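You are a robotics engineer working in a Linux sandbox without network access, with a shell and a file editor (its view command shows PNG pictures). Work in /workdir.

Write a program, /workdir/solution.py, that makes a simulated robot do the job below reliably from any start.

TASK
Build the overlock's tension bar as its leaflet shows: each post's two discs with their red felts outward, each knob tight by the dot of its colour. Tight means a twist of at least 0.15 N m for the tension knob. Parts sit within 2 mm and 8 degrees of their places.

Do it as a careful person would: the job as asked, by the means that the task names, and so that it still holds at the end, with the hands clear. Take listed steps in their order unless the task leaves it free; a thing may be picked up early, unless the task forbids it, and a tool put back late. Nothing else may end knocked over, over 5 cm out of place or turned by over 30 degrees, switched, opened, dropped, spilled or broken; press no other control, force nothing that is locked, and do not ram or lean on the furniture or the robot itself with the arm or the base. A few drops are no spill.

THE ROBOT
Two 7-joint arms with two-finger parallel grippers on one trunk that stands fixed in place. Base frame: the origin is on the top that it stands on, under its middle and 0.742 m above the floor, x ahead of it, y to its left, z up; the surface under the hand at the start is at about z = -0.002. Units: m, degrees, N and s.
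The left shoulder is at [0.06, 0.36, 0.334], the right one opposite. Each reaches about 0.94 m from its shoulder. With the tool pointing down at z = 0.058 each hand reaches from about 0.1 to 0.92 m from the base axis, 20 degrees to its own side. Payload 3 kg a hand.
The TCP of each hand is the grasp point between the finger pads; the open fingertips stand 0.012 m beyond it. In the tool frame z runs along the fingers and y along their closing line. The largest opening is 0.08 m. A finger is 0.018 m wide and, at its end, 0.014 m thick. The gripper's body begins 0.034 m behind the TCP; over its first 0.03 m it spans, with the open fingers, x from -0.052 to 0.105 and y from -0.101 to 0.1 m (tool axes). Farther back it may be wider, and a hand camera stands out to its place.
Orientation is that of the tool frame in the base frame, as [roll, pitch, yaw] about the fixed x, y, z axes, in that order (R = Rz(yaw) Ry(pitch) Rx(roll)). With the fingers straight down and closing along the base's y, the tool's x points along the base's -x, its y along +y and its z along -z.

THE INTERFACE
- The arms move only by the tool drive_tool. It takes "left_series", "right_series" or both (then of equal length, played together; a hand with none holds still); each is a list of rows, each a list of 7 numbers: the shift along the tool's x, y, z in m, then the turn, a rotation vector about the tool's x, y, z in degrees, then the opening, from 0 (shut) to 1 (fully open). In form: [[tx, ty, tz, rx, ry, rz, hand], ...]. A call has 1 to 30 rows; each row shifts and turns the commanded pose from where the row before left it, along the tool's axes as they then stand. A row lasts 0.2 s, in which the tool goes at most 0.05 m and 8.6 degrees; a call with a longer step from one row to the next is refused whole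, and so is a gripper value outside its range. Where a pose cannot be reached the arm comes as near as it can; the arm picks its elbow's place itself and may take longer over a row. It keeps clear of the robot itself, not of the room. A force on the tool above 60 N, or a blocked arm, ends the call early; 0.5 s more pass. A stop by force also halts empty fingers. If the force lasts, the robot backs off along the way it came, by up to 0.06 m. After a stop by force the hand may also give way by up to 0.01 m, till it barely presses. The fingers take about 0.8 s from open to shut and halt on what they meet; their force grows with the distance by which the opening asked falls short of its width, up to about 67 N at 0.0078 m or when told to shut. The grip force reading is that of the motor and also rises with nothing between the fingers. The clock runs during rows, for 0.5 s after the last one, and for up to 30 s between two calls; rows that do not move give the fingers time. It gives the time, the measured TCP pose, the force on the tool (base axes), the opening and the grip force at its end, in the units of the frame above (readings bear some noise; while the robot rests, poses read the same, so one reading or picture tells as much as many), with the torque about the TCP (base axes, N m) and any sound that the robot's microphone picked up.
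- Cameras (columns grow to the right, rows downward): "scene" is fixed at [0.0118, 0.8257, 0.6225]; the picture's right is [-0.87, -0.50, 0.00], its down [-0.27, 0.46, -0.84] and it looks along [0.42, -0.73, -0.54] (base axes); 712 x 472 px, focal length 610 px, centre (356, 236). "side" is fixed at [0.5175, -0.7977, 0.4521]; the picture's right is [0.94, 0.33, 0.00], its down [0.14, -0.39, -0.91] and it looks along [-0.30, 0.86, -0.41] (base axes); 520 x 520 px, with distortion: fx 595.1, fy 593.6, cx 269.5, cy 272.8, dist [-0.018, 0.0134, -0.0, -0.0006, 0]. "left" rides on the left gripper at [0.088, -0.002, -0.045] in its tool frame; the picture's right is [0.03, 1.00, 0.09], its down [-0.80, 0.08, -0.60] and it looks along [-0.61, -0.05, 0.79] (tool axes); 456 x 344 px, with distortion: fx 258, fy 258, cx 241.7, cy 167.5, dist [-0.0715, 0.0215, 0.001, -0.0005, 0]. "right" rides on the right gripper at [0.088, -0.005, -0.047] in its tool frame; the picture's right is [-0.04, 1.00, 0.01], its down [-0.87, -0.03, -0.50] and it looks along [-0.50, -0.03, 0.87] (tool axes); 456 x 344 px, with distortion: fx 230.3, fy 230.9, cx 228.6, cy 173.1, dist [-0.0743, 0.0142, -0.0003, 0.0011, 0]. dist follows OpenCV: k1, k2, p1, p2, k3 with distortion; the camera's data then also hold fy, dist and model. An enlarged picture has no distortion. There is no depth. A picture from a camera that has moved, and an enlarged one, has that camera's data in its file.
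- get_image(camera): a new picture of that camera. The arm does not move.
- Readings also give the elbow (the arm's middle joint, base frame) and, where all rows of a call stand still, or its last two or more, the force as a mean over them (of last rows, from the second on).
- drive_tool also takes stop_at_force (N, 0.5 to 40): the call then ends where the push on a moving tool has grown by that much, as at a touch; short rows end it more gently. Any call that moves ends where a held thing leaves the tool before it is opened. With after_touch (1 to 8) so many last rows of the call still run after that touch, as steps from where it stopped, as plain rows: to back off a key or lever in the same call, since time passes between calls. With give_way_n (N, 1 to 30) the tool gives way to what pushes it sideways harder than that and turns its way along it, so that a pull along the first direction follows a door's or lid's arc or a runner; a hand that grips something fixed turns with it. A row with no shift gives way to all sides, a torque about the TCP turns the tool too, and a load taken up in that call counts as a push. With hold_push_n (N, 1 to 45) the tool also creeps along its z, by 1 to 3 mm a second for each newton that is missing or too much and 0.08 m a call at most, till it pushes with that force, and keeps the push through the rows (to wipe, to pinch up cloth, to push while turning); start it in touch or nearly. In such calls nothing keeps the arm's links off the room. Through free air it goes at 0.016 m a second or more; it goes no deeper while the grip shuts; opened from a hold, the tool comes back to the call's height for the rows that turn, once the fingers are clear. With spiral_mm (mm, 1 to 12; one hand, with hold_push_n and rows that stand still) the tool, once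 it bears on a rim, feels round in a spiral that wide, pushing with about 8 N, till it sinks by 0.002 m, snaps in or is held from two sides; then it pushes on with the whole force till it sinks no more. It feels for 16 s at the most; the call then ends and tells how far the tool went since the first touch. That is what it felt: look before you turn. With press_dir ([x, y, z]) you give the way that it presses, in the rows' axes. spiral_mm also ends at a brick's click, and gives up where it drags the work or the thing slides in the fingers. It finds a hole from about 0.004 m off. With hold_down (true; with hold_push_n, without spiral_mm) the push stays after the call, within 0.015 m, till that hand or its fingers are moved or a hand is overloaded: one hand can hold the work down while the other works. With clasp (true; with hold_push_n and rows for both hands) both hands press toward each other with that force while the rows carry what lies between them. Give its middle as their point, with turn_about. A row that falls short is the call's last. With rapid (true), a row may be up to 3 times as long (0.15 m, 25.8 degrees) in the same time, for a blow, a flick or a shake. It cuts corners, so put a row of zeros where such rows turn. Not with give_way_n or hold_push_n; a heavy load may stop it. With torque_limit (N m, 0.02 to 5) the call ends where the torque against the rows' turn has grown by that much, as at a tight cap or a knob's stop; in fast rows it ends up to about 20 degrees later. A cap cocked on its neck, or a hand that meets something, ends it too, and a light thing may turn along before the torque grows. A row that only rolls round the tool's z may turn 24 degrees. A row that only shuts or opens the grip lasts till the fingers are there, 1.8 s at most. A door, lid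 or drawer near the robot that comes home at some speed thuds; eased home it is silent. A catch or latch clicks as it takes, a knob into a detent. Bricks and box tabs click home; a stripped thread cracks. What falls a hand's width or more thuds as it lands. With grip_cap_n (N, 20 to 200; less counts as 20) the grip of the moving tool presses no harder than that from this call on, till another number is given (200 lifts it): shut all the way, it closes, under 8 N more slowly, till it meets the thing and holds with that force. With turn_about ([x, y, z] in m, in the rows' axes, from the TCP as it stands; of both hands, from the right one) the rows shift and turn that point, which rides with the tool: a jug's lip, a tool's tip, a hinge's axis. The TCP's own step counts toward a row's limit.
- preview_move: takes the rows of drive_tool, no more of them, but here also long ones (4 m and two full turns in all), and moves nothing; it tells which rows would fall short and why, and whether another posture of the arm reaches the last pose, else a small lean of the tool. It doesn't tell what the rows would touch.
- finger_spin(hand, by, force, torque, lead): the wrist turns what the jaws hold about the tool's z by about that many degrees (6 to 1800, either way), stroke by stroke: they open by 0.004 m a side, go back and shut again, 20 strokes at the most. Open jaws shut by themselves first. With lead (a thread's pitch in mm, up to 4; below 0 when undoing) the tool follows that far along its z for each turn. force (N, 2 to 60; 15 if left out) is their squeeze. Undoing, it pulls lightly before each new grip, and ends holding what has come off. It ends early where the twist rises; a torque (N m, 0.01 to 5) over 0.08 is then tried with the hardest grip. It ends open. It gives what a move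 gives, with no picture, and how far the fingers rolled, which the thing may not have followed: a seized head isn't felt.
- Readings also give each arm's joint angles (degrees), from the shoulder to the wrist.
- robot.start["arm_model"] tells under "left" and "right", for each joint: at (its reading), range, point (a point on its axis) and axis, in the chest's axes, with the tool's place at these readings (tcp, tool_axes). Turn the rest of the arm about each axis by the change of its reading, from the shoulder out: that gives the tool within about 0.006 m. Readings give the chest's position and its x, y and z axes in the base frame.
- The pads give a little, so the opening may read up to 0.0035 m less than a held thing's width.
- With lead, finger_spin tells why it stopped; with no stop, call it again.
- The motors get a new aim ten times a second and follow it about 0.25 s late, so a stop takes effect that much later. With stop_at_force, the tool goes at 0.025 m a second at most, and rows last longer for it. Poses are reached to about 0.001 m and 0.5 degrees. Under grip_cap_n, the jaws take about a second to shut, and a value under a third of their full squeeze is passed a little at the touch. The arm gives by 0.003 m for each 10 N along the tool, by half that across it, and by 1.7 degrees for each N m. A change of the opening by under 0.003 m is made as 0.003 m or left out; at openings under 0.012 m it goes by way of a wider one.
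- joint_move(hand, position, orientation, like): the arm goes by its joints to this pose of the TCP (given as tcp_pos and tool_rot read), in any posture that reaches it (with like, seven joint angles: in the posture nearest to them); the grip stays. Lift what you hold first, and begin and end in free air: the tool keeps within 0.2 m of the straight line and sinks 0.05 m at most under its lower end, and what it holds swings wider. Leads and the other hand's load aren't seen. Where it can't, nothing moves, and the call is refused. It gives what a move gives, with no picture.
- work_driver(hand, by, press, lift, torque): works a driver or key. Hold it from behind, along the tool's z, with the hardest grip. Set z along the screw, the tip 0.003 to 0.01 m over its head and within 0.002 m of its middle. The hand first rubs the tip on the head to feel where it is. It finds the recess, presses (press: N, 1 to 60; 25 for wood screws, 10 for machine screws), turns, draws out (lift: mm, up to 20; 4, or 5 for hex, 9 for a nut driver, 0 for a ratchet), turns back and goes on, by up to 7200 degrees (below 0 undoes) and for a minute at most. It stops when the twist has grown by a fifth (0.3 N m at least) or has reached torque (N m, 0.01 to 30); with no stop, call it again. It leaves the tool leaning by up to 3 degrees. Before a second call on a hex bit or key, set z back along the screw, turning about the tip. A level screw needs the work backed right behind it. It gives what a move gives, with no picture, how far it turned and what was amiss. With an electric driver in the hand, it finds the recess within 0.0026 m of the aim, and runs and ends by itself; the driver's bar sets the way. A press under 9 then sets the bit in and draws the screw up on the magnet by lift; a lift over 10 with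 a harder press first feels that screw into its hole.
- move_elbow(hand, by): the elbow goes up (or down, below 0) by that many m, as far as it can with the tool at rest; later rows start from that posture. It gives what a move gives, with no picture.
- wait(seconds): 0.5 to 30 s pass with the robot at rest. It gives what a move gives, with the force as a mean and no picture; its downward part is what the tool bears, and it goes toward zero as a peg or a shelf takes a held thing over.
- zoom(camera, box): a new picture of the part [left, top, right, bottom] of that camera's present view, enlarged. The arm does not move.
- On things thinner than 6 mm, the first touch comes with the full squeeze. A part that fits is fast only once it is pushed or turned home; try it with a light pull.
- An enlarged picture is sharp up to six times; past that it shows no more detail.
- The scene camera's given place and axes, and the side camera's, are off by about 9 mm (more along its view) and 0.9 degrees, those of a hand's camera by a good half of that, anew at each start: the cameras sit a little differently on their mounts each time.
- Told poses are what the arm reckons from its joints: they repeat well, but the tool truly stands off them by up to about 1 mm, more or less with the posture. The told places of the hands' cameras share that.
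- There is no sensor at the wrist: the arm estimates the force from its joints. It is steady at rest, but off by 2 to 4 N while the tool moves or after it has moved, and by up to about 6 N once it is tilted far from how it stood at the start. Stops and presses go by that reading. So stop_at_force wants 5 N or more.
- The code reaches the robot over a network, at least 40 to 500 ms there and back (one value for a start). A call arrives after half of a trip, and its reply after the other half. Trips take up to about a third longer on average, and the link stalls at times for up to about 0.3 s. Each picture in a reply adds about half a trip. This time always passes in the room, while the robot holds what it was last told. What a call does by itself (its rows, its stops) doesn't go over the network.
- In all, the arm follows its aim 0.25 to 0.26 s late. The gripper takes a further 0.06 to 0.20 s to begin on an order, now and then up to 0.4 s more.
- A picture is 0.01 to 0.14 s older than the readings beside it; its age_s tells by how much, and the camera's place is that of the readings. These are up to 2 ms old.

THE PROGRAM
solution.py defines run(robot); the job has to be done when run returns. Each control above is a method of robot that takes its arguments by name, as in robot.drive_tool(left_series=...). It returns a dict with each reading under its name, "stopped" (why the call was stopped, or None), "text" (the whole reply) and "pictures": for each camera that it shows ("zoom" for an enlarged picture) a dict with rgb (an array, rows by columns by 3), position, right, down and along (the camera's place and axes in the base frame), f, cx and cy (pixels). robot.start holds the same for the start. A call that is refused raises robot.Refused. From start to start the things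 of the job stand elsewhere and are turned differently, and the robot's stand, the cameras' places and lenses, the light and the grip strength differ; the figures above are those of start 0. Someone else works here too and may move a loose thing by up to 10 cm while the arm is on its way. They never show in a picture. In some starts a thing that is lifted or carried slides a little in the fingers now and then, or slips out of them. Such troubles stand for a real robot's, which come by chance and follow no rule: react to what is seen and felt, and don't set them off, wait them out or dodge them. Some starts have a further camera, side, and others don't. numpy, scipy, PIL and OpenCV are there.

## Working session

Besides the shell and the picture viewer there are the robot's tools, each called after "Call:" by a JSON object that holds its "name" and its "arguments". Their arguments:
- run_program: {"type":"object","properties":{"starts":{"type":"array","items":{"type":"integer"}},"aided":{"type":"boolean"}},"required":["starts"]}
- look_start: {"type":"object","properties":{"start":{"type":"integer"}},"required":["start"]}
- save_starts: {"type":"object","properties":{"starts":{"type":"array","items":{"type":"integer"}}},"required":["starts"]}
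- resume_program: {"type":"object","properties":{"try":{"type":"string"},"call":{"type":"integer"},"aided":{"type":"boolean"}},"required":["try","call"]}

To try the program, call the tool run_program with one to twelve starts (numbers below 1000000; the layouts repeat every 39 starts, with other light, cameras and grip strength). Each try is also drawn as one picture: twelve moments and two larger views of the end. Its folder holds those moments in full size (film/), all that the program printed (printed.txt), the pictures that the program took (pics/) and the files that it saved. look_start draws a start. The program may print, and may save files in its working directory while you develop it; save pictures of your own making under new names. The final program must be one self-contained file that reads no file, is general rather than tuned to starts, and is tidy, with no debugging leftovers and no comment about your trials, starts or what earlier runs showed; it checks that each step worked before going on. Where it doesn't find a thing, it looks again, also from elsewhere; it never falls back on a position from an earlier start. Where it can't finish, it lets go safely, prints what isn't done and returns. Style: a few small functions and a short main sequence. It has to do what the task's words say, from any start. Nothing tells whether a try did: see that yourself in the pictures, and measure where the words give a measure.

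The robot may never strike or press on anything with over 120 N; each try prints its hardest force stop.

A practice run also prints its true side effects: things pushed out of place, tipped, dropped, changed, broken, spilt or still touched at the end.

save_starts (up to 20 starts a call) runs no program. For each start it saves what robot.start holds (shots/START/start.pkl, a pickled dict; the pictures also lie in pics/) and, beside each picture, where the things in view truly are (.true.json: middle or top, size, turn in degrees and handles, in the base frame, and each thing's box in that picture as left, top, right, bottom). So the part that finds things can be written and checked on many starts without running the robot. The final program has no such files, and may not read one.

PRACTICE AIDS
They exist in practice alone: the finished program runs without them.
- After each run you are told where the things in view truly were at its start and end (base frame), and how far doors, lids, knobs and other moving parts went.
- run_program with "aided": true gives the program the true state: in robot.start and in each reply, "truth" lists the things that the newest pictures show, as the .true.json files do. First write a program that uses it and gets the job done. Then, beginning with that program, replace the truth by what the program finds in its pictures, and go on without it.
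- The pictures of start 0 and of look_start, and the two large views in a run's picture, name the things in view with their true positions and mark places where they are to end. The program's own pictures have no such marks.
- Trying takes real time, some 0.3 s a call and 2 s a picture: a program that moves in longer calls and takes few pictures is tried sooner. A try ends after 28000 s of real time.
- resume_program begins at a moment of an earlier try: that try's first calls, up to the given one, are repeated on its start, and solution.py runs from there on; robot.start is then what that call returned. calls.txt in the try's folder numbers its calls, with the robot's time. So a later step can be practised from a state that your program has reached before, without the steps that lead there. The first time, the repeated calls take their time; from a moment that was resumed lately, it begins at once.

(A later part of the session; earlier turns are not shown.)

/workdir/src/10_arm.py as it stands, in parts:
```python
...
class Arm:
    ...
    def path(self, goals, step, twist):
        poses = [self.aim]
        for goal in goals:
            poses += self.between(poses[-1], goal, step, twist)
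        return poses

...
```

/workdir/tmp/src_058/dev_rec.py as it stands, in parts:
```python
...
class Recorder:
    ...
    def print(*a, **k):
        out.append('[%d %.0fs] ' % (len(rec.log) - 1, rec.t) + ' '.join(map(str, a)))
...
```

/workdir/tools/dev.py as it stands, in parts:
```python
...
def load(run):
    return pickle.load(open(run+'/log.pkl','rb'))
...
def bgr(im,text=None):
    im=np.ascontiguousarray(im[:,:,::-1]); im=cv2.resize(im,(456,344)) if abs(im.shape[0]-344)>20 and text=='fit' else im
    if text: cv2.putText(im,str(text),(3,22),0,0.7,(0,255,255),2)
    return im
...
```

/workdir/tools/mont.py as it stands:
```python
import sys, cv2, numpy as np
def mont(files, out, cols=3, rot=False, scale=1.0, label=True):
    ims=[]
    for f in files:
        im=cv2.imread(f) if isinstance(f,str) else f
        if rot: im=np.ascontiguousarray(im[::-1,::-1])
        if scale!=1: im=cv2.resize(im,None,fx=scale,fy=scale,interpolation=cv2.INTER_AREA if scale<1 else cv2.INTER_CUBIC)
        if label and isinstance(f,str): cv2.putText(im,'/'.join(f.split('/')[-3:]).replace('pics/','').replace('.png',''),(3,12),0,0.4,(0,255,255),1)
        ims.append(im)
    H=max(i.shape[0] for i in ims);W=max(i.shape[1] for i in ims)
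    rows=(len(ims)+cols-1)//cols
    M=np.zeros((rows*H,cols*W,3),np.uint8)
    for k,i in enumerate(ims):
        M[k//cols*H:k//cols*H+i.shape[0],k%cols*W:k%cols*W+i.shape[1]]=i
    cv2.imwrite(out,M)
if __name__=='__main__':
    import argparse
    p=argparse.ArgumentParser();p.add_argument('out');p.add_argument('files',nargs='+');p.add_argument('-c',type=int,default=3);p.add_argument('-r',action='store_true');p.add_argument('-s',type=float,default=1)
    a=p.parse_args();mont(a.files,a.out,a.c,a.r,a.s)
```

Call:
{"name": "run_program", "arguments": {"starts": [2047,2052,2053,2042], "aided": true}}

```text
start 2047: the program ran to its end; ended at 1717 s after 761 calls; force stops 1, the hardest at 60 N; side effects: none; picture: runs/072_start2047/film.png
truly, at the start (base frame, m): tension bar middle [0.25, 0.023, 0.021], turned 71.0 degrees; tension disc middle [0.24, 0.398, 0.01], turned -77.0 degrees; tension disc middle [0.33, 0.393, 0.01], turned 73.0 degrees; needle spring middle [0.271, -0.256, 0.007], turned 81.0 degrees; tension disc middle [0.327, 0.34, 0.01], turned 70.0 degrees; tension disc middle [0.236, 0.346, 0.01], turned -109.0 degrees; needle spring middle [0.184, -0.283, 0.007], turned -88.0 degrees; tension disc middle [0.234, 0.294, 0.01], turned 96.0 degrees; tension disc middle [0.324, 0.288, 0.01], turned 74.0 degrees; looper spring middle [0.219, -0.163, 0.007], turned -17.0 degrees; tension disc middle [0.321, 0.236, 0.01], turned 93.0 degrees; tension disc middle [0.231, 0.242, 0.01], turned 67.0 degrees; looper spring middle [0.161, -0.149, -0.001], turned -91.0 degrees; tension knob middle [0.323, -0.281, 0.008], turned 26.0 degrees; tension knob middle [0.339, -0.244, 0.008], turned -46.0 degrees; tension knob middle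 [0.295, -0.378, 0.004], turned 68.0 degrees
truly, at the end (base frame, m): tension bar middle [0.249, 0.018, 0.021], turned 61.0 degrees; tension disc middle [0.291, 0.101, 0.023], turned 43.0 degrees; tension disc middle [0.291, 0.101, 0.027], turned 131.0 degrees; needle spring middle [0.202, -0.062, 0.037], turned -7.0 degrees; tension disc middle [0.261, 0.047, 0.023], turned 102.0 degrees; tension disc middle [0.261, 0.047, 0.027], turned -123.0 degrees; needle spring middle [0.232, -0.007, 0.037], turned -143.0 degrees; tension disc middle [0.232, -0.007, 0.023], turned 114.0 degrees; tension disc middle [0.232, -0.007, 0.027], turned 105.0 degrees; looper spring middle [0.261, 0.047, 0.037], turned 74.0 degrees; tension disc middle [0.202, -0.062, 0.023], turned 136.0 degrees; tension disc middle [0.202, -0.062, 0.027], turned 82.0 degrees; looper spring middle [0.291, 0.101, 0.037], turned -4.0 degrees; tension knob middle [0.202, -0.062, 0.054], turned -123.0 degrees; tension knob middle [0.231, -0.007, 0.054], turned 19.0 degrees; tension knob middle [0.261, 0.047, 0.054], turned 58.0 degrees
real 2541 s [761 1717s] DONE

start 2052: the program ran to its end; ended at 1517 s after 709 calls; force stops 0; side effects: none; picture: runs/072_start2052/film.png
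truly, at the start (base frame, m): tension bar middle [0.272, -0.032, 0.023], turned -85.0 degrees; tension disc middle [0.31, -0.273, 0.011], turned -58.0 degrees; tension disc middle [0.398, -0.254, 0.011], turned 111.0 degrees; needle spring middle [0.474, -0.267, 0.0], turned 57.0 degrees; tension disc middle [0.409, -0.304, 0.011], turned -66.0 degrees; tension disc middle [0.321, -0.324, 0.011], turned 91.0 degrees; needle spring middle [0.308, 0.232, 0.008], turned 86.0 degrees; tension disc middle [0.332, -0.375, 0.011], turned -82.0 degrees; tension disc middle [0.421, -0.355, 0.011], turned 89.0 degrees; looper spring middle [0.347, 0.341, 0.008], turned 97.0 degrees; tension disc middle [0.431, -0.406, 0.011], turned 113.0 degrees; tension disc middle [0.344, -0.426, 0.011], turned 81.0 degrees; looper spring middle [0.317, -0.195, 0.0], turned -70.0 degrees; tension knob middle [0.427, 0.253, 0.01], turned -59.0 degrees; tension knob middle [0.423, 0.37, 0.01], turned -109.0 degrees; tension knob middle [0.328, 0.292, 0.01], turned -29.0 degrees
truly, at the end (base frame, m): tension bar middle [0.273, -0.024, 0.023], turned -87.0 degrees; tension disc middle [0.275, 0.007, 0.024], turned -112.0 degrees; tension disc middle [0.274, 0.007, 0.028], turned -125.0 degrees; needle spring middle [0.275, 0.008, 0.038], turned -136.0 degrees; tension disc middle [0.278, -0.055, 0.024], turned -122.0 degrees; tension disc middle [0.271, 0.069, 0.028], turned 33.0 degrees; needle spring middle [0.271, 0.069, 0.038], turned 162.0 degrees; tension disc middle [0.271, 0.069, 0.024], turned -123.0 degrees; tension disc middle [0.282, -0.116, 0.028], turned 47.0 degrees; looper spring middle [0.278, -0.055, 0.038], turned -20.0 degrees; tension disc middle [0.282, -0.116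, 0.024], turned 70.0 degrees; tension disc middle [0.278, -0.055, 0.028], turned 127.0 degrees; looper spring middle [0.282, -0.116, 0.038], turned -143.0 degrees; tension knob middle [0.271, 0.069, 0.056], turned -89.0 degrees; tension knob middle [0.275, 0.007, 0.056], turned -153.0 degrees; tension knob middle [0.278, -0.055, 0.056], turned 127.0 degrees
real 2205 s [709 1517s] DONE

start 2053: the program ran to its end; ended at 7091 s after 8680 calls; force stops 0; side effects: none; picture: runs/072_start2053/film.png
truly, at the start (base frame, m): tension bar middle [0.238, 0.066, 0.021], turned 153.0 degrees; tension disc middle [0.206, 0.418, 0.009], turned -86.0 degrees; tension disc middle [0.296, 0.415, 0.009], turned 91.0 degrees; needle spring middle [0.288, -0.364, 0.006], turned -116.0 degrees; tension disc middle [0.294, 0.363, 0.009], turned 85.0 degrees; tension disc middle [0.204, 0.365, 0.009], turned 95.0 degrees; needle spring middle [0.444, -0.176, 0.006], turned 106.0 degrees; tension disc middle [0.203, 0.313, 0.009], turned -82.0 degrees; tension disc middle [0.293, 0.311, 0.009], turned 97.0 degrees; looper spring middle [0.279, -0.228, 0.006], turned 164.0 degrees; tension disc middle [0.291, 0.259, 0.009], turned -77.0 degrees; tension disc middle [0.201, 0.262, 0.009], turned -93.0 degrees; looper spring middle [0.334, -0.331, 0.006], turned -5.0 degrees; tension knob middle [0.443, -0.249, 0.008], turned 29.0 degrees; tension knob middle [0.384, -0.176, 0.008], turned -153.0 degrees; tension knob middle [0.354, -0.239, 0.008], turned 119.0 degrees
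truly, at the end (base frame, m): 
real 10067 s [8680 7091s] FAILED

start 2042: the program ran to its end; ended at 1567 s after 817 calls; force stops 0; side effects: none; picture: runs/072_start2042/film.png
truly, at the start (base frame, m): tension bar middle [0.217, -0.094, 0.028], turned -179.0 degrees; tension disc middle [0.203, 0.346, 0.017], turned 71.0 degrees; tension disc middle [0.293, 0.343, 0.017], turned -81.0 degrees; needle spring middle [0.168, -0.209, 0.014], turned -138.0 degrees; tension disc middle [0.291, 0.291, 0.017], turned -107.0 degrees; tension disc middle [0.201, 0.294, 0.017], turned -103.0 degrees; needle spring middle [0.197, -0.232, 0.014], turned -74.0 degrees; tension disc middle [0.199, 0.242, 0.017], turned 77.0 degrees; tension disc middle [0.289, 0.239, 0.017], turned -64.0 degrees; looper spring middle [0.321, -0.187, 0.014], turned 151.0 degrees; tension disc middle [0.288, 0.187, 0.017], turned -96.0 degrees; tension disc middle [0.197, 0.19, 0.017], turned -95.0 degrees; looper spring middle [0.297, -0.25, 0.014], turned 11.0 degrees; tension knob middle [0.356, -0.23, 0.015], turned 40.0 degrees; tension knob middle [0.282, -0.213, 0.015], turned -133.0 degrees; tension knob middle [0.309, -0.349, 0.015], turned 134.0 degrees
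truly, at the end (base frame, m): tension bar middle [0.224, -0.088, 0.028], turned 154.0 degrees; tension disc middle [0.195, -0.078, 0.03], turned 166.0 degrees; tension disc middle [0.25, -0.105, 0.034], turned -3.0 degrees; needle spring middle [0.25, -0.104, 0.044], turned -138.0 degrees; tension disc middle [0.306, -0.132, 0.03], turned -164.0 degrees; tension disc middle [0.139, -0.051, 0.034], turned -150.0 degrees; needle spring middle [0.307, -0.132, 0.044], turned -25.0 degrees; tension disc middle [0.25, -0.105, 0.03], turned 50.0 degrees; tension disc middle [0.306, -0.132, 0.034], turned -81.0 degrees; looper spring middle [0.194, -0.078, 0.044], turned 136.0 degrees; tension disc middle [0.139, -0.051, 0.03], turned -136.0 degrees; tension disc middle [0.195, -0.078, 0.034], turned 34.0 degrees; looper spring middle [0.139, -0.051, 0.044], turned -146.0 degrees; tension knob middle [0.306, -0.132, 0.061], turned 150.0 degrees; tension knob middle [0.25, -0.105, 0.061], turned -50.0 degrees; tension knob middle [0.195, -0.078, 0.061], turned -174.0 degrees
real 2471 s [817 1566s] DONE
```

```bash
cd /workdir && head -70 runs/072_start2053/out.txt | cut -c1-170; tail -5 runs/072_start2053/out.txt | cut -c1-300
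```

```text
[20 24s]   bar seen left [238.02  59.13   9.47] ax [0.2 0.3] 0.99
[26 27s]   bar seen left [235.71  58.37  10.08] ax [0.4 0. ] 0.96
[32 31s]   bar seen left [240.85  60.79   9.89] ax [0.2 0.4] 0.88
[38 36s]   bar seen left [232.93  62.99  10.16] ax [-0.  -0.4] 0.94
[40 36s]   fingers [0.16 0.05 0.26] ax [0. 0.] 0.88
[40 36s] CAL left [ 2.4538 -1.6866 -3.7528] [-0.2578  0.168   0.1838] [236.98  62.5   12.77] ax [ 0. -0.] [4.7355 4.7707 4.7756]
[40 36s] LEAF (array([-0.8627, -0.0755,  0.5   ]), np.float64(-0.4011932671635205))
[49 48s]     spot disc felt [293.16 310.91   9.5 ] ax [-0.  -0.7] 0.98 TRUE tension disc 180 [ 0.2 -0.1  0.5]
[50 48s]     spot disc felt [201.5  261.9    9.83] ax [0.2 0.1] 0.97 TRUE tension disc 180 [ 0.5 -0.1  0.8]
[51 48s]     spot disc dome [203.21 313.93   9.13] ax [ 0.5 -0.5] 0.96 TRUE tension disc 0 [0.2 0.9 0.1]
[52 48s]     spot disc dome [291.38 258.64  11.18] ax [-0.2 -0.2] 0.98 TRUE tension disc 0 [ 0.4 -0.4  2.2]
[56 52s]     spot disc felt [296.15 414.48  10.54] ax [ 0.1 -0.4] 0.99 TRUE tension disc 180 [ 0.2 -0.5  1.5]
[57 52s]     spot disc felt [292.73 310.64  10.48] ax [0.1 0.1] 0.98 TRUE tension disc 180 [-0.3 -0.4  1.5]
[58 52s]     spot disc felt [204.49 365.55   9.82] ax [0.4 0.3] 0.97 TRUE tension disc 180 [0.5 0.5 0.8]
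[59 52s]     spot disc dome [206.9  417.7   10.45] ax [ 0.  -0.6] 0.95 TRUE tension disc 0 [ 0.9 -0.3  1.5]
[60 52s]     spot disc dome [202.63 313.52   9.59] ax [0.2 0.2] 0.94 TRUE tension disc 0 [-0.4  0.5  0.6]
[61 52s]     spot disc dome [294.48 362.66  10.94] ax [-0.2  0.4] 0.96 TRUE tension disc 0 [ 0.5 -0.3  1.9]
[74 64s]   bar seen right [237.78  62.92   9.45] ax [ 0.3 -0.1] 0.87
[80 68s]   bar seen right [238.85  64.88   9.13] ax [0.5 0.2] 0.89
[86 72s]   bar seen right [239.19  61.89   9.07] ax [ 0.3 -0.4] 0.86
[92 77s]   bar seen right [235.39  64.69   8.92] ax [-0.1  0.5] 0.93
[94 77s]   fingers [0.24 0.12 1.43] ax [0. 0.] 0.95
[94 77s] CAL right [ 2.2421 -0.845  -4.0329] [-0.2993 -0.345  -0.1851] [236.89  63.11  12.24] ax [-0.  0.] [5.0388 5.0748 5.0868]
[94 77s] LEAF (array([-0.862, -0.083,  0.5  ]), np.float64(-0.4021820254226214))
[100 87s]     spot spring spri [ 280.37 -229.24   13.13] ax [ 0.9 -0.3] 0.82 TRUE looper spring 0 [ 1.4 -1.2  7.1]
[101 87s]     spot white spring spri [ 333.62 -330.33   10.1 ] ax [-0.1  0.1] 0.85 TRUE looper spring 0 [-0.4  0.7  4.1]
[102 87s]     spot black spring spri [ 445.36 -177.03    4.25] ax [0.  0.1] 0.83 TRUE needle spring 0 [ 1.4 -1.  -1.7]
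[103 87s]     spot green knob knob [ 354.57 -239.97    5.91] ax [ 0.3 -0.2] 0.95 TRUE tension knob 0 [ 0.6 -1.  -2.1]
[104 87s]     spot yellow knob knob [ 444.93 -250.24    4.7 ] ax [ 0.5 -0.1] 0.94 TRUE tension knob 0 [ 1.9 -1.2 -3.3]
[105 87s]     spot red knob knob [ 385.77 -175.97    2.98] ax [0.6 0.7] 0.92 TRUE tension knob 0 [ 1.8  0.  -5. ]
[106 87s]     spot blue knob knob [ 464.05 -313.54    5.9 ] ax [-0.2 -0.4] 0.95 TRUE none
[111 93s]     spot white spring spri [ 334.46 -332.06    9.09] ax [-0.1  0.1] 0.89 TRUE looper spring 0 [ 0.5 -1.1  3.1]
[112 93s]     spot black spring spri [ 288.53 -364.76    9.  ] ax [ 0.1 -0.4] 0.82 TRUE needle spring 0 [ 0.5 -0.8  3. ]
[113 93s]     spot blue knob knob [ 465.29 -313.      4.12] ax [0.6 0.5] 0.92 TRUE none
[119 93s] PARTS 16 blac:0.82 blac:0.83 blue:0.95 disc:0.95 disc:0.96 disc:0.96 disc:0.97 disc:0.97 disc:0.98 disc:0.98 disc:0.99 gree:0.95 red :0.92 spri:0.82 whit:0.89 y
[125 116s]    tucked left [  49.8   13.2  -50.9  147.8 -155.6  -27.4  -22.2]
[126 116s]   option left cost 3.2 (best 3.2) reach 0.19 lean 0 room 21.0 [   0.1902   -6.5766    0.0102 -180.    ]
[129 124s]    creep 8 [-0.41 -0.92 -0.14]
[130 126s]    stop: stopped in row 5 (left hand): the force on the tool changed by as much as was asked; the commanded pose now lies on the row's line, as far along as th
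[130 126s]    creep 0 [-0.01  0.18  3.16]
[130 126s] DRAG [ 0.2489  0.3382 -0.0018] [0.0254 0.001  0.    ] 0.15884842009034408 [ -14.1   19.6    4.4  162.3 -144.5    2.5  -45.9]
[131 131s] DRAGGED 20.25884842009035 [-6.4, -0.8, 11.7]
[145 151s]     spot disc felt [317.12 312.06   9.37] ax [-0.2 -0.4] 0.98 TRUE tension disc 180 [0.1 0.1 0.4]
[146 151s]     spot disc felt [225.49 263.07   9.78] ax [-0.   0.2] 0.98 TRUE tension disc 180 [0.5 0.1 0.8]
[147 151s]     spot disc dome [227.18 315.03   9.05] ax [ 0.3 -0.5] 0.97 TRUE tension disc 0 [0.2 0.  0. ]
[148 151s]     spot disc dome [315.2  259.76  10.93] ax [-0.7 -0.1] 0.98 TRUE tension disc 0 [ 0.2 -0.2  1.9]
[153 156s]     spot disc felt [320.08 415.76  10.25] ax [-0.2 -0.4] 0.99 TRUE tension disc 180 [ 0.1 -0.2  1.3]
[154 156s]     spot disc felt [228.42 366.81   9.61] ax [0.5 0.3] 0.98 TRUE tension disc 180 [ 0.4 -0.2  0.6]
[155 156s]     spot disc felt [316.59 311.88   9.87] ax [0.  0.4] 0.98 TRUE tension disc 180 [-0.4 -0.1  0.9]
[156 156s]     spot disc dome [230.82 418.98  10.16] ax [-0.  -0.8] 0.95 TRUE tension disc 0 [ 0.8 -0.   1.2]
[157 156s]     spot disc dome [318.38 363.92  10.43] ax [-0.6  0.4] 0.94 TRUE tension disc 0 [ 0.4 -0.1  1.4]
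[158 156s]     spot disc dome [226.7  314.89   9.6 ] ax [0.1 0.3] 0.96 TRUE tension disc 0 [-0.3 -0.1  0.6]
[158 156s] MOUNT disc 0 dome
[160 161s]   option right cost 1.2 (best 1.2) reach 0.67 lean 0 room 22.0 [  0.6702  67.6197   0.0144 120.    ]
[163 169s]    seen disc [315.07 259.72  10.05] ax [-0.1 -0.6] 0.94
[165 177s]    seen disc [315.12 260.28   9.19] ax [ 0.3 -0.4] 0.88
[165 177s]    part [315.08 259.94   9.45] ax [ 0.2 -0.3] TRUE tension disc 0 [ 0.1 -0.1  0.4]
[166 179s]    creep 14 [ 0.12  0.26 -0.25]
[167 181s]    creep 0 [ 0.52 -0.04 -0.45]
[168 183s]    gap 24.1 [ 38.8  55.5  32.7  93.7 -41.   43.4 -29. ]
[170 185s]    held [-0.62  0.04  3.15] ax [ 0.8 -0.4] 0.95 on bar [  22.6  -211.15   26.6 ] ax [-0.5  0.2]
[171 185s]   option right cost 0.2 (best 0.2) reach 0.46 lean 1 room 10.9 [ 0.4593 55.6785  0.0279 62.2612]
[175 188s]    bar [0.7556 0.4331 0.029 ] [237.65  63.53  12.26] ax [-0. -0.] yaw 152.3 0.87
[176 188s]    held [-0.71  0.01  3.2 ] ax [1.1 0. ] 0.93 on bar [-92.18   1.54  56.82] ax [0.4 0.1]
[177 190s]    creep 9 [ 0.13  0.22 -0.18]
[178 191s]    creep 5 [-0.07 -0.08  0.12]
[179 191s]    held [-0.78  0.02  3.21] ax [ 1.2 -0.2] 0.94 on bar [-92.99   0.02  45.4 ] ax [0.2 0.2]
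[180 192s]    creep 2 [-0.04  0.08 -0.2 ]
[182 194s]    held [-1.27  0.    3.52] ax [ 1.7 -0.3] 0.90 on bar [-93.05  -0.37  37.09] ax [0.1 0.7]
[183 196s]    down [ 0.26 -0.22 -0.6 ]
[8634 7045s]     spot spring spri [295.14  71.78   4.05] ax [-27.4 -61.9] 0.65 
[8636 7045s]     spot spring spri [320.98  58.32   5.17] ax [27.5 61.8] 0.65 
[8677 7072s] the upper disc on the blue post: no disc is to be seen
[8679 7089s] Giving up: the upper disc on the blue post failed again and again. Not done: the upper disc on the blue post, the black spring on the yellow post, the black spring on the red post, the white spring on the green post, the white spring on the blue post, the yellow knob on the yellow post,
[8680 7091s] FAILED
```

View /workdir/runs/072_start2053/film.png

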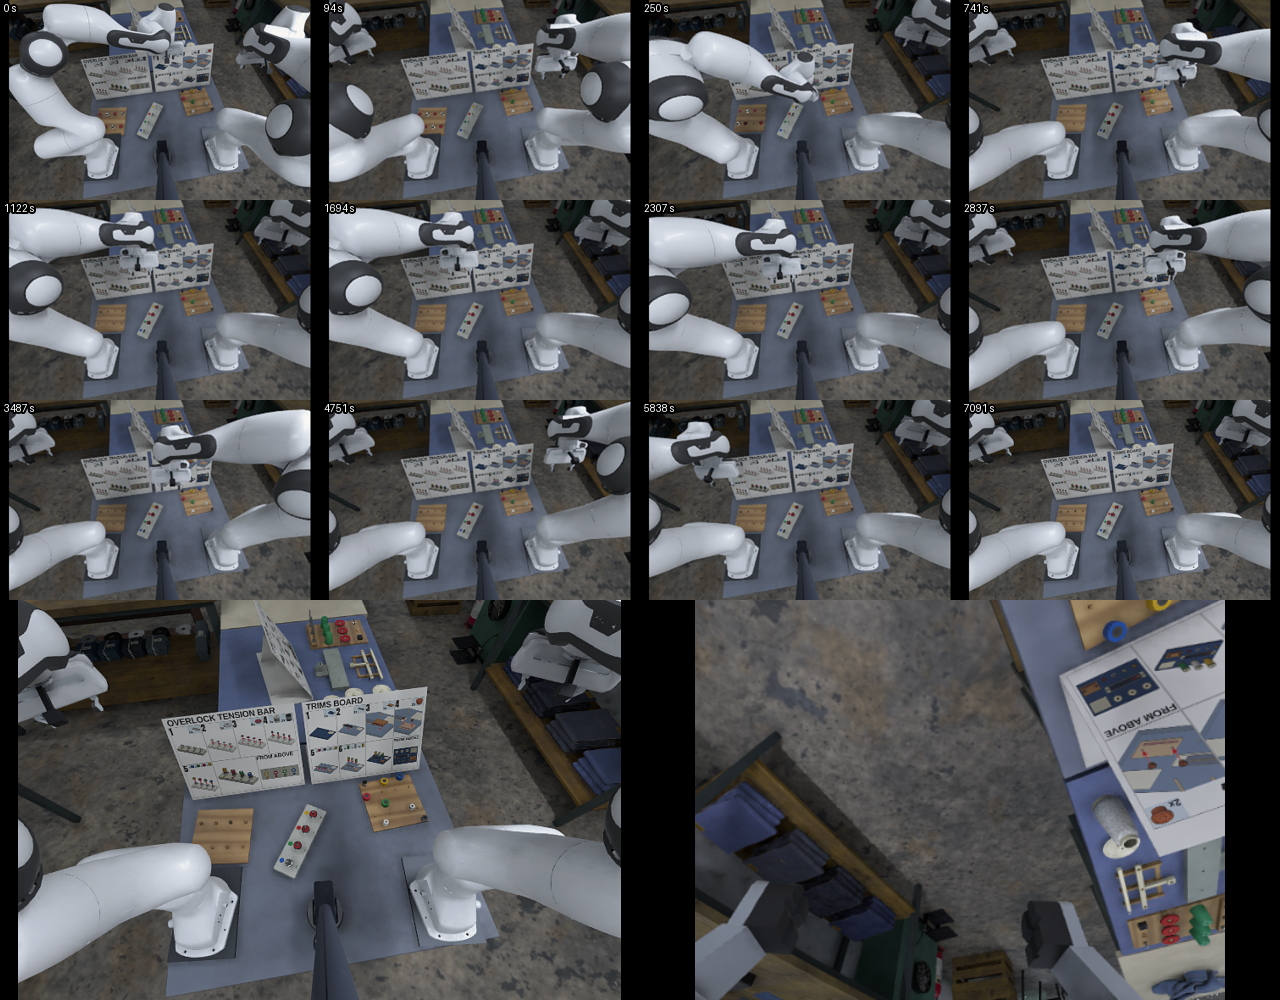

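```bash
cd /workdir && grep -n -E "MOUNT|post:|^\[[0-9]+ [0-9]+s\] the" runs/072_start2053/out.txt | head -30 | cut -c1-170
```

```text
53:[158 156s] MOUNT disc 0 dome
72:[186 199s] MOUNT disc 1 dome
95:[220 239s] MOUNT disc 2 dome
115:[259 297s] MOUNT disc 3 dome
139:[295 354s] MOUNT disc 0 felt
158:[332 409s] MOUNT disc 1 felt
178:[361 456s] MOUNT disc 2 felt
189:[373 474s] the upper disc on the green post: the right arm stopped: stopped in row 7 (right hand): the held thing left the tool; the commanded pose is now the measure
190:[375 476s] MOUNT disc 2 felt
216:[413 513s] MOUNT disc 3 felt
264:[768 856s] the upper disc on the blue post: no disc is to be seen
265:[770 877s] MOUNT disc 3 felt
313:[1111 1146s] the upper disc on the blue post: no disc is to be seen
314:[1113 1169s] MOUNT disc 3 felt
365:[1455 1435s] the upper disc on the blue post: no disc is to be seen
366:[1457 1455s] MOUNT disc 3 felt
417:[1804 1718s] the upper disc on the blue post: no disc is to be seen
418:[1806 1740s] MOUNT disc 3 felt
469:[2147 2002s] the upper disc on the blue post: no disc is to be seen
470:[2149 2022s] MOUNT disc 3 felt
518:[2482 2272s] the upper disc on the blue post: no disc is to be seen
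519:[2484 2291s] MOUNT disc 3 felt
568:[2823 2534s] the upper disc on the blue post: no disc is to be seen
569:[2825 2552s] MOUNT disc 3 felt
618:[3168 2787s] the upper disc on the blue post: no disc is to be seen
619:[3170 2807s] MOUNT disc 3 felt
668:[3511 3065s] the upper disc on the blue post: no disc is to be seen
669:[3513 3085s] MOUNT disc 3 felt
718:[3854 3348s] the upper disc on the blue post: no disc is to be seen
719:[3856 3371s] MOUNT disc 3 felt
```

```bash
cd /workdir && sed -n 176,265p runs/072_start2053/out.txt | cut -c1-190; cat > tmp/q.py <<'E'
import pickle,sys
L=pickle.load(open(sys.argv[1]+'/log.pkl','rb'))
for i in range(int(sys.argv[2]),int(sys.argv[3])):
    n,kw,r,_=L[i]
    if 'text' not in r: print(i,n,r); continue
    ex=" ".join(l for l in r["text"].split("\n") if not l.startswith(("left", "right", "chest", "truth", "t:")))[:200]
    s=sys.argv[4]
    print(i,n,r.get('t'),r.get(s+'_tcp_pos'),r.get(s+'_finger_gap'),r.get(s+'_wrist_force'),r.get(s+'_wrist_torque'),ex)
E
python tmp/q.py runs/072_start2053 366 378 right
```

```text
[358 453s]    down [0.53 0.25 3.11]
[361 456s]    on post disc [-0.87 -0.36 14.05] ax [0.1 0.2] 0.88
[361 456s] MOUNT disc 2 felt
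[362 456s]   option right cost 4.0 (best 4.0) reach 0.76 lean 10 room 9.1 [  0.7462  76.8959   0.0139 180.    ]
[364 461s]    seen disc [227.94 366.96   9.37] ax [0.1 0.1] 0.91
[366 465s]    seen disc [228.07 366.89   9.44] ax [0.4 0.2] 0.96
[366 465s]    part [227.89 366.93   9.32] ax [0.4 0.1] TRUE tension disc 180 [-0.1 -0.1  0.3]
[367 467s]    creep 14 [ 0.34  0.37 -0.46]
[368 469s]    creep 0 [-0.26 -0.53  0.54]
[369 470s]    gap 25.4 [ 57.2  67.1  27.5  66.1 -19.4  55.  -98.2]
[371 472s]    held [0.53 0.03 4.63] ax [-10.1   0.2] 0.87 on bar [ 148.72 -264.49   26.42] ax [ 0.  -0.1]
[372 472s]   option right cost 0.2 (best 0.2) reach 0.43 lean 10 room 13.2 [ 0.4622 71.1214  0.0336 62.2736]
[373 474s]    stop: stopped in row 7 (right hand): the held thing left the tool; the commanded pose is now the measured one [235.8 269.1 114.9] [ 47.8  36.3  26.7 106.8 -10.2  37.  -63.8]
[373 474s] the upper disc on the green post: the right arm stopped: stopped in row 7 (right hand): the held thing left the tool; the commanded pose is now the measured one
[375 476s] MOUNT disc 2 felt
[376 476s]   option right cost 2.3 (best 2.3) reach 0.46 lean 0 room 20.6 [  0.4625  71.1221   0.061  120.    ]
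[381 479s]    bar [-0.302  -0.1522  0.0043] [236.76  63.07  12.41] ax [0. 0.] yaw 152.3 0.91
[382 479s]    on post None [-0.44 -0.25  7.12] ax [-0.4 -0.4] 0.62
[383 479s]   option right cost 1.5 (best 1.5) reach 0.62 lean 10 room 12.8 [  0.6441  75.0775   0.0141 120.    ]
[385 482s]    seen disc [225.16 262.94   9.38] ax [ 0.2 -0.1] 0.96
[387 486s]    seen disc [225.12 263.38   9.28] ax [ 0.1 -0.3] 0.92
[387 486s]    part [225.34 262.71   9.71] ax [ 0.1 -0. ] 
[388 488s]    creep 14 [ 0.58  0.15 -0.34]
[389 490s]    creep 0 [-0.32  0.25  0.36]
[390 491s]    gap 24.8 [ 55.7  45.5  18.1 108.1 -12.7  22.2 -40.6]
[392 493s]    held [0.12 0.06 4.8 ] ax [-10.1   0.2] 0.89 on bar [ 103.45 -171.23   27.62] ax [0.  0.1]
[393 493s]   option right cost 0.7 (best 0.7) reach 0.50 lean 10 room 12.2 [  0.463   71.1239   0.0337 227.2947]
[398 498s]    bar [ 0.1957 -0.4606 -0.0213] [237.04  62.58  12.46] ax [-0.   0.1] yaw 152.3 0.87
[399 498s]    held [0.16 0.08 4.77] ax [-10.    0.2] 0.93 on bar [30.99 -0.33 65.26] ax [-0. -0.]
[400 501s]    creep 9 [ 0.07 -0.01 -0.24]
[401 502s]    creep 5 [ 0.27 -0.11  0.66]
[402 502s]    held [0.31 0.08 4.71] ax [-10.1   0.2] 0.89 on bar [30.67 -0.17 46.  ] ax [-0.   0.1]
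[403 503s]    creep 2 [-0.54  0.49 -0.1 ]
[404 504s]    settle [-0.44  0.29  1.9 ]
[405 505s]    settle [ 0.66 -0.81  1.7 ]
[406 506s]    settle [-0.44  0.39  1.6 ]
[407 507s]    settle [0.16 0.39 1.2 ]
[409 508s]    held [0.27 0.09 4.75] ax [-10.3   0.2] 0.88 on bar [30.41  0.19 37.27] ax [0.  0.1]
[410 510s]    down [ 0.26 -0.01  1.2 ]
[413 513s]    on post disc [-0.04  0.58 14.07] ax [ 0.1 -0.2] 0.89
[413 513s] MOUNT disc 3 felt
[443 565s]     spot spring spri [ 280.15 -229.1    13.15] ax [ 1.  -0.2] 0.82 
[444 565s]     spot spring spri [ 333.96 -332.14    6.03] ax [-1.8  6.8] 0.83 
[445 565s]     spot green knob knob [ 354.27 -239.87    5.87] ax [ 0.5 -0.3] 0.95 
[446 565s]     spot yellow knob knob [ 444.82 -250.03    4.2 ] ax [-0.2 -0.9] 0.94 
[447 565s]     spot red knob knob [ 385.51 -175.81    2.6 ] ax [0.7 0.7] 0.92 
[448 565s]     spot black spring spri [ 445.1  -176.96    3.96] ax [0.  0.1] 0.83 
[449 565s]     spot blue knob knob [ 463.86 -313.57    5.36] ax [-0.2 -0.5] 0.95 
[466 587s]     spot spring spri [ 334.29 -331.88    9.24] ax [-0.1  0.1] 0.89 
[467 587s]     spot black spring spri [ 288.39 -364.33    7.36] ax [-0.   0.1] 0.82 
[468 587s]     spot blue knob knob [ 465.31 -312.68    3.8 ] ax [0.7 0.4] 0.91 
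[500 624s]     spot green knob knob [ 353.55 -239.93    8.04] ax [-0.1 -0.2] 0.96 
[502 624s]     spot white spring spri [ 278.84 -227.73    9.39] ax [-0.1  0.4] 0.80 
[503 624s]     spot red knob knob [ 384.08 -176.65    7.3 ] ax [ 0.1 -0.5] 0.96 
[506 624s]     spot black spring spri [ 444.41 -177.98    5.32] ax [-0.2  0.4] 0.85 
[553 678s]     spot spring spri [ 279.41 -228.4     9.53] ax [0.1 0.1] 0.90 
[554 678s]     spot green knob knob [ 354.59 -240.37    5.27] ax [ 0.5 -0.5] 0.95 
[555 678s]     spot white spring spri [ 332.94 -330.08    9.38] ax [-0.5  0.4] 0.83 
[556 678s]     spot yellow knob knob [ 444.79 -250.79    5.17] ax [ 0.2 -0.3] 0.94 
[557 678s]     spot red knob knob [ 385.64 -176.57    3.98] ax [ 0.8 -0.5] 0.93 
[558 678s]     spot black spring spri [ 445.22 -177.49    4.25] ax [-0.2  0.1] 0.84 
[560 678s]     spot blue knob knob [ 464.01 -313.98    5.97] ax [-0.1 -0. ] 0.94 
[561 678s]     spot black spring spri [ 287.28 -364.33    6.53] ax [-0.1  0.8] 0.81 
[604 728s]     spot spring spri [ 280.03 -229.58    9.12] ax [0.  0.4] 0.90 
[605 728s]     spot spring spri [ 335.32 -332.16    5.04] ax [-5.8  3.8] 0.82 
[606 728s]     spot yellow knob knob [ 445.64 -250.17    4.51] ax [ 0.6 -0.3] 0.94 
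[607 728s]     spot green knob knob [ 355.55 -239.99    4.07] ax [0.6 0.4] 0.95 
[608 728s]     spot blue knob knob [ 464.8  -313.73    5.41] ax [ 0.2 -0.1] 0.93 
[609 728s]     spot black spring spri [ 446.06 -177.01    3.79] ax [-0.2  0. ] 0.84 
[610 728s]     spot red knob knob [ 386.23 -175.94    3.94] ax [0.5 0.5] 0.92 
[611 728s]     spot black spring spri [ 288.17 -364.88    4.85] ax [-0.1  0. ] 0.85 
[651 771s]     spot yellow knob knob [ 443.34 -249.96    7.42] ax [-0.3 -0.3] 0.96 
[652 771s]     spot green knob knob [ 353.65 -239.19    8.6 ] ax [ 0.1 -0.3] 0.95 
[653 771s]     spot red knob knob [ 384.2  -176.21    7.13] ax [ 0.5 -0.3] 0.96 
[654 771s]     spot white spring spri [ 279.88 -227.46    9.52] ax [0.1 0.4] 0.81 
[658 771s]     spot black spring spri [ 444.04 -177.25    5.64] ax [0.  0.3] 0.84 
[694 812s]     spot white spring spri [ 280.87 -229.07   10.28] ax [0.6 0. ] 0.87 
[695 812s]     spot spring spri [ 333.76 -331.44    8.69] ax [2.1 6.9] 0.92 
[696 812s]     spot green knob knob [ 354.56 -238.89    3.44] ax [-0.3 -1.9] 0.94 
[697 812s]     spot yellow knob knob [ 444.59 -249.56    4.4 ] ax [ 0.5 -0. ] 0.94 
[698 812s]     spot red knob knob [ 385.36 -175.2     3.16] ax [-0.2  1.1] 0.92 
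[699 812s]     spot blue knob knob [ 463.83 -312.97    5.8 ] ax [ 0.  -0.5] 0.96 
[700 812s]     spot black spring spri [ 444.94 -176.6     4.64] ax [-0.2 -0.1] 0.81 
[701 812s]     spot black spring spri [ 287.58 -363.86    6.14] ax [0.  0.4] 0.85 
[745 856s]     spot white spring spri [ 334.96 -331.93    8.5 ] ax [ 0.2 -0.5] 0.85 
[746 856s]     spot blue knob knob [ 464.94 -312.28    4.79] ax [0.5 0.4] 0.89 
[747 856s]     spot black spring spri [ 288.67 -364.02    6.17] ax [ 0.1 -0.1] 0.83 
[755 856s]     spot spring spri [ 296.99 -468.63    0.63] ax [  5.9 -84. ] 0.60 
[768 856s] the upper disc on the blue post: no disc is to be seen
[770 877s] MOUNT disc 3 felt
366 zoom None None None None None 3.01 times; it has an f, cx and cy of its own
367 drive_tool 466.7 [0.229, 0.3673, 0.0272] 0.0347 [-1.9, 0.3, 1.0] [0.0, -0.27, 0.01] head pan, tilt: [-3.4, 61.6]
368 drive_tool 468.9 [0.2284, 0.3664, 0.0142] 0.0347 [-1.4, 1.3, 0.2] [-0.01, -0.14, 0.13] head pan, tilt: [-3.4, 61.6]
369 drive_tool 470.1 [0.2285, 0.3664, 0.0142] 0.0254 [-1.6, 1.2, 0.3] [-0.01, -0.15, 0.13] head pan, tilt: [-3.4, 61.6]
370 drive_tool 471.9 [0.2289, 0.3666, 0.0435] 0.0254 [-1.8, 0.4, -1.3] [0.05, -0.14, -0.14] head pan, tilt: [-3.4, 61.6]
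371 zoom None None None None None 3.07 times; it has an f, cx and cy of its own
372 preview_move None None None None None every row is in reach
373 drive_tool 474.0 [0.2358, 0.2691, 0.1149] 0.0 [0.0, 1.7, -0.3] [-0.03, 0.04, 0.03] head pan, tilt: [-3.4, 61.6] heard: thud stopped in row 7 (right hand): the held thing left the tool; the commanded pose is now the measured one
374 drive_tool 475.2 [0.2358, 0.2692, 0.1147] 0.0079 [0.4, 1.9, -0.3] [-0.02, 0.05, -0.02] head pan, tilt: [-3.4, 61.6]
375 drive_tool 476.2 [0.2358, 0.2692, 0.1147] 0.0079 [0.3, 1.9, -0.2] [-0.03, 0.03, -0.02] head pan, tilt: [-3.4, 61.6]
376 preview_move None None None None None every row is in reach
377 drive_tool 478.8 [0.2096, 0.0776, 0.0963] 0.038 [-1.9, 0.2, 1.3] [0.11, -0.13, 0.03] head pan, tilt: [-3.4, 61.6]
```

```bash
cd /workdir && ls runs/072_start2053/film; python - <<'E'
import cv2,glob
for f in sorted(glob.glob('runs/072_start2053/film/*.png')): print(f,cv2.imread(f).shape)
E
grep -n "side effects" -r runs/066*/printed.txt | head; cat runs/072_start2053/printed.txt | cut -c1-600
```

```text
00_0s.png
01_94s.png
02_250s.png
03_741s.png
04_1122s.png
05_1694s.png
06_2307s.png
07_2837s.png
08_3487s.png
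09_4751s.png
10_5838s.png
11_7091s.png
runs/072_start2053/film/00_0s.png (400, 640, 3)
runs/072_start2053/film/01_94s.png (400, 640, 3)
runs/072_start2053/film/02_250s.png (400, 640, 3)
runs/072_start2053/film/03_741s.png (400, 640, 3)
runs/072_start2053/film/04_1122s.png (400, 640, 3)
runs/072_start2053/film/05_1694s.png (400, 640, 3)
runs/072_start2053/film/06_2307s.png (400, 640, 3)
runs/072_start2053/film/07_2837s.png (400, 640, 3)
runs/072_start2053/film/08_3487s.png (400, 640, 3)
runs/072_start2053/film/09_4751s.png (400, 640, 3)
runs/072_start2053/film/10_5838s.png (400, 640, 3)
runs/072_start2053/film/11_7091s.png (400, 640, 3)
real 10067 s [8680 7091s] FAILED
```

```bash
cd /workdir && python - <<'E'
import cv2,numpy as np
a=cv2.imread('runs/072_start2053/film/11_7091s.png')[130:400,130:550]
cv2.imwrite('tmp/a.png',cv2.resize(a,None,fx=3,fy=3,interpolation=cv2.INTER_CUBIC))
import pickle
L=pickle.load(open('runs/072_start2053/log.pkl','rb'))
seen={}
for i in range(373,len(L)):
    for t in L[i][2].get('truth') or []:
        if 'centre' in t and 'disc' in t['name']:
            seen.setdefault((tuple(np.round(t['centre'],2)),t.get('tilt')),[]).append(i)
for k,v in seen.items(): print(k,len(v),v[:8])
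E
```

```text
((np.float64(0.21), np.float64(0.08), np.float64(0.02)), 0) 1 [373]
((np.float64(0.32), np.float64(0.02), np.float64(0.03)), 180) 1 [373]
((np.float64(0.15), np.float64(0.1), np.float64(0.02)), 0) 1 [373]
((np.float64(0.13), np.float64(0.27), np.float64(-0.0)), 147) 1 [373]
((np.float64(0.26), np.float64(0.05), np.float64(0.02)), 0) 1 [373]
((np.float64(0.26), np.float64(0.05), np.float64(0.03)), 180) 1 [373]
((np.float64(0.32), np.float64(0.02), np.float64(0.02)), 0) 1 [373]
((np.float64(0.22), np.float64(0.26), np.float64(0.01)), 180) 1 [373]
```

View /workdir/tmp/a.png

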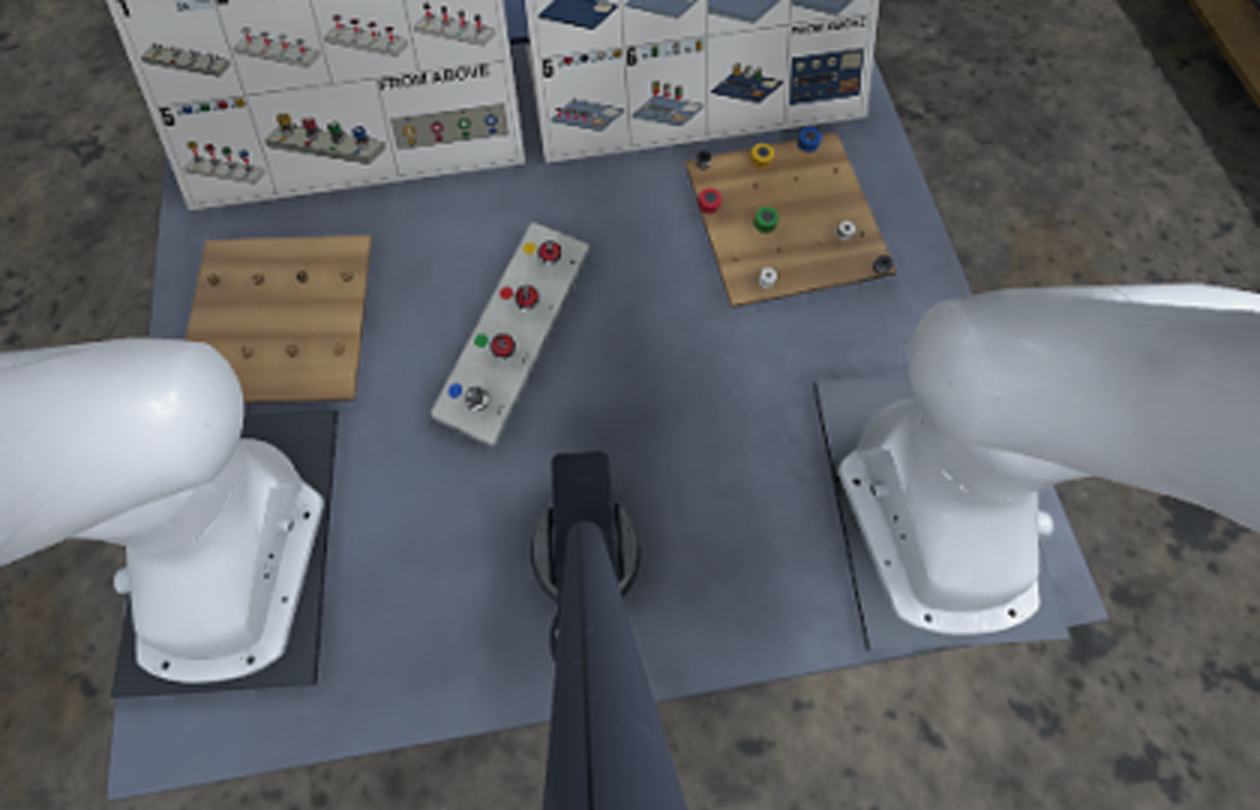

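```bash
cd /workdir && python - <<'E'
import cv2,numpy as np
ims=[cv2.resize(cv2.imread('runs/072_start2053/film/'+f)[270:390,260:380],None,fx=5,fy=5,interpolation=cv2.INTER_CUBIC) for f in ('02_250s.png','03_741s.png')]
cv2.imwrite('tmp/a.png',np.hstack(ims))
E
grep -l "left the tool" runs/*/out.txt runs/*/printed.txt | wc -l; ls -d runs/* | wc -l; grep -h "stop:.*left the tool" runs/*/out.txt | sed 's/stopped in//; s/: the held.*one//' | cut -c1-110 | tail -70
```

```text
37
273
[432 527s]    stop:  row 4 (right hand) [226.3 189.5 115.6] [ 60.4  23.8  12.7 122.2  -9.6  34.8 -77. ]
[374 462s]    stop:  row 7 (right hand) [174.3 272.6  42.1] [ 53.9  42.5  24.9 113.6  16.3  15.1 -80. ]
[159 206s]    stop:  row 8 (right hand) [341.6  19.1 115.2] [ 53.1  10.7   0.2 142.9  -0.7  26.5 -37.4]
[261 328s]    stop:  row 7 (right hand) [ 432.7 -114.6   45.8] [ 24.9  19.7   6.8 146.   -8.1  14.8 -35.8]
[243 284s]    stop:  row 6 (left hand) [307.3 109.8 114.1] [  35.3   -3.2    9.3  161.2   19.4   28.1 -135.4]
[152 250s]    stop:  row 2 (right hand) [ 184.4 -432.5   12.2] [ -31.3   22.   -16.8  165.  -134.    -4.9  -63
[664 1187s]    stop:  row 9 (left hand) [450.1 144.7 115.5] [-13.    9.9  39.6 147.3 -14.9  26.2 -18.6]
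[401 528s]    stop:  row 18 (right hand) [315.4  -7.6 115.3] [  50.1    6.2    3.8  149.7   -0.5   24.5 -112.1
[1387 1823s]    stop:  row 7 (right hand) [411.9  67.3  50.3] [ 27.3  31.7  21.2 124.6 -24.8  27.4 -97. ]
[486 662s]    stop:  row 7 (right hand) [ 444.7 -176.4   47.8] [ 57.4  20.1 -25.5 148.2  32.   16.1   2.1]
[499 697s]    stop:  row 7 (left hand) [ 287.5 -363.1   48.9] [ 59.4  61.9  20.1  66.8 -21.9  55.  -37.8]
[389 466s]    stop:  row 4 (right hand) [319.1 269.8 116.3] [ 76.4  38.6 -10.   96.    8.5  46.1 -40.7]
[800 1456s]    stop:  row 4 (right hand) [329.5 309.3 108.3] [ 53.3  47.7  18.9  83.2 -17.5  51.9 -36.8]
[401 477s]    stop:  row 16 (right hand) [379.6 -87.6 115. ] [ 27.6   4.3  12.4 152.9  -3.7  22.7 -73.6]
[651 728s]    stop:  row 6 (right hand) [330.6  63.5 135.7] [ 38.5  12.   18.2 137.3  -7.1  31.  -36. ]
[373 474s]    stop:  row 7 (right hand) [235.8 269.1 114.9] [ 47.8  36.3  26.7 106.8 -10.2  37.  -63.8]
```

View /workdir/tmp/a.png

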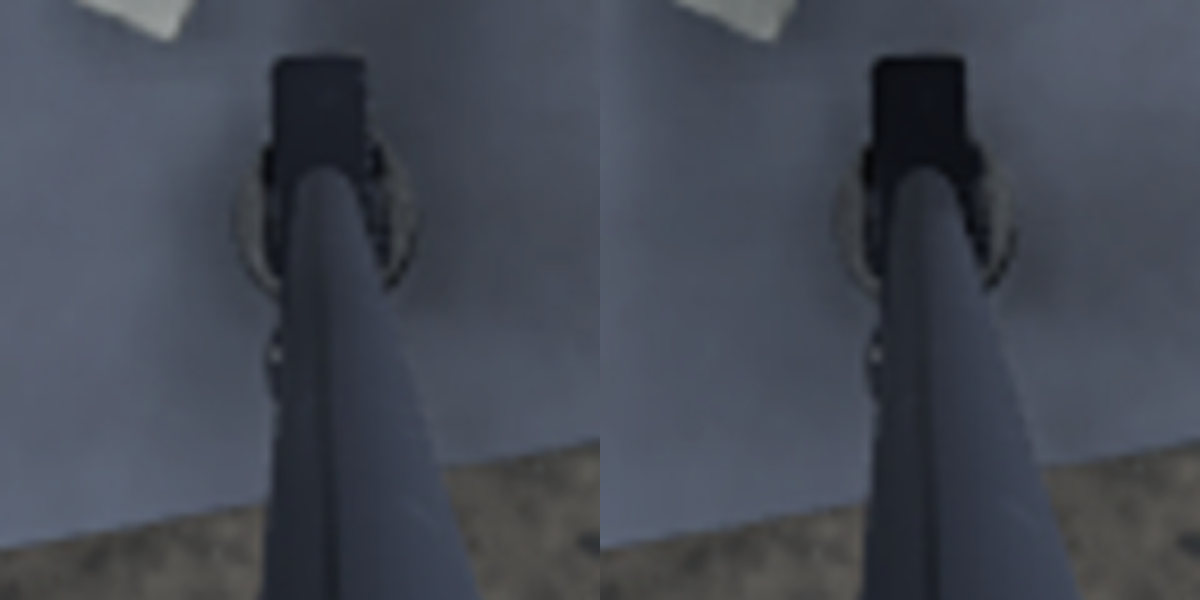

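```bash
cd /workdir && cat > tmp/at.py <<'E'
import cv2,numpy as np,pickle,sys
sys.path.insert(0,'tools')
from dev import *
L=pickle.load(open('runs/072_start2053/log.pkl','rb'))
print([t for t in L[373][2]['truth'] if t.get('tilt')==147])
P=np.array([t['centre'] for t in L[373][2]['truth'] if t.get('tilt')==147][0])
ims=[]
for i in range(373,770):
    for k,p in L[i][2].get('pictures',{}).items():
        R=np.array([p['right'],p['down'],p['along']]); l=R@(P-p['position'])
        if l[2]<=0: continue
        im=cv2.imdecode(np.frombuffer(p['rgb'],np.uint8),1)
        u,v=l[:2]/l[2]*p['f']+[p['cx'],p['cy']]
        if 0<u<im.shape[1] and 0<v<im.shape[0]:
            r=int(0.05*p['f']/l[2])
            c=cv2.getRectSubPix(im,(2*r,2*r),(float(u),float(v)))
            print(i,k,np.round(p['position'],2),r)
            ims.append(bgr(cv2.resize(c,(300,300),interpolation=cv2.INTER_CUBIC),i))
mont(ims[:12],'tmp/a.png',4)
pickle.dump(L[:770],open('tmp/l2053.pkl','wb'))
E
python tmp/at.py
```

```text
[{'name': 'tension disc', 'centre': [0.126, 0.268, -0.002], 'size': [0.027, 0.027, 0.004], 'yaw': -83.0, 'tilt': 147, 'foot_top_z': [-0.012, 0.007]}]
417 zoom [0.3  0.08 0.37] 36
427 zoom [ 0.3  -0.08  0.37] 30
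434 zoom [0.3  0.24 0.37] 37
454 zoom [0.3  0.4  0.37] 37
478 zoom [0.25 0.05 0.37] 35
499 zoom [ 0.25 -0.06  0.37] 29
525 zoom [0.25 0.17 0.37] 36
543 zoom [0.25 0.17 0.37] 214
547 zoom [0.25 0.17 0.37] 219
576 zoom [0.25 0.28 0.37] 36
594 zoom [0.25 0.28 0.37] 221
650 zoom [ 0.35 -0.09  0.36] 30
```

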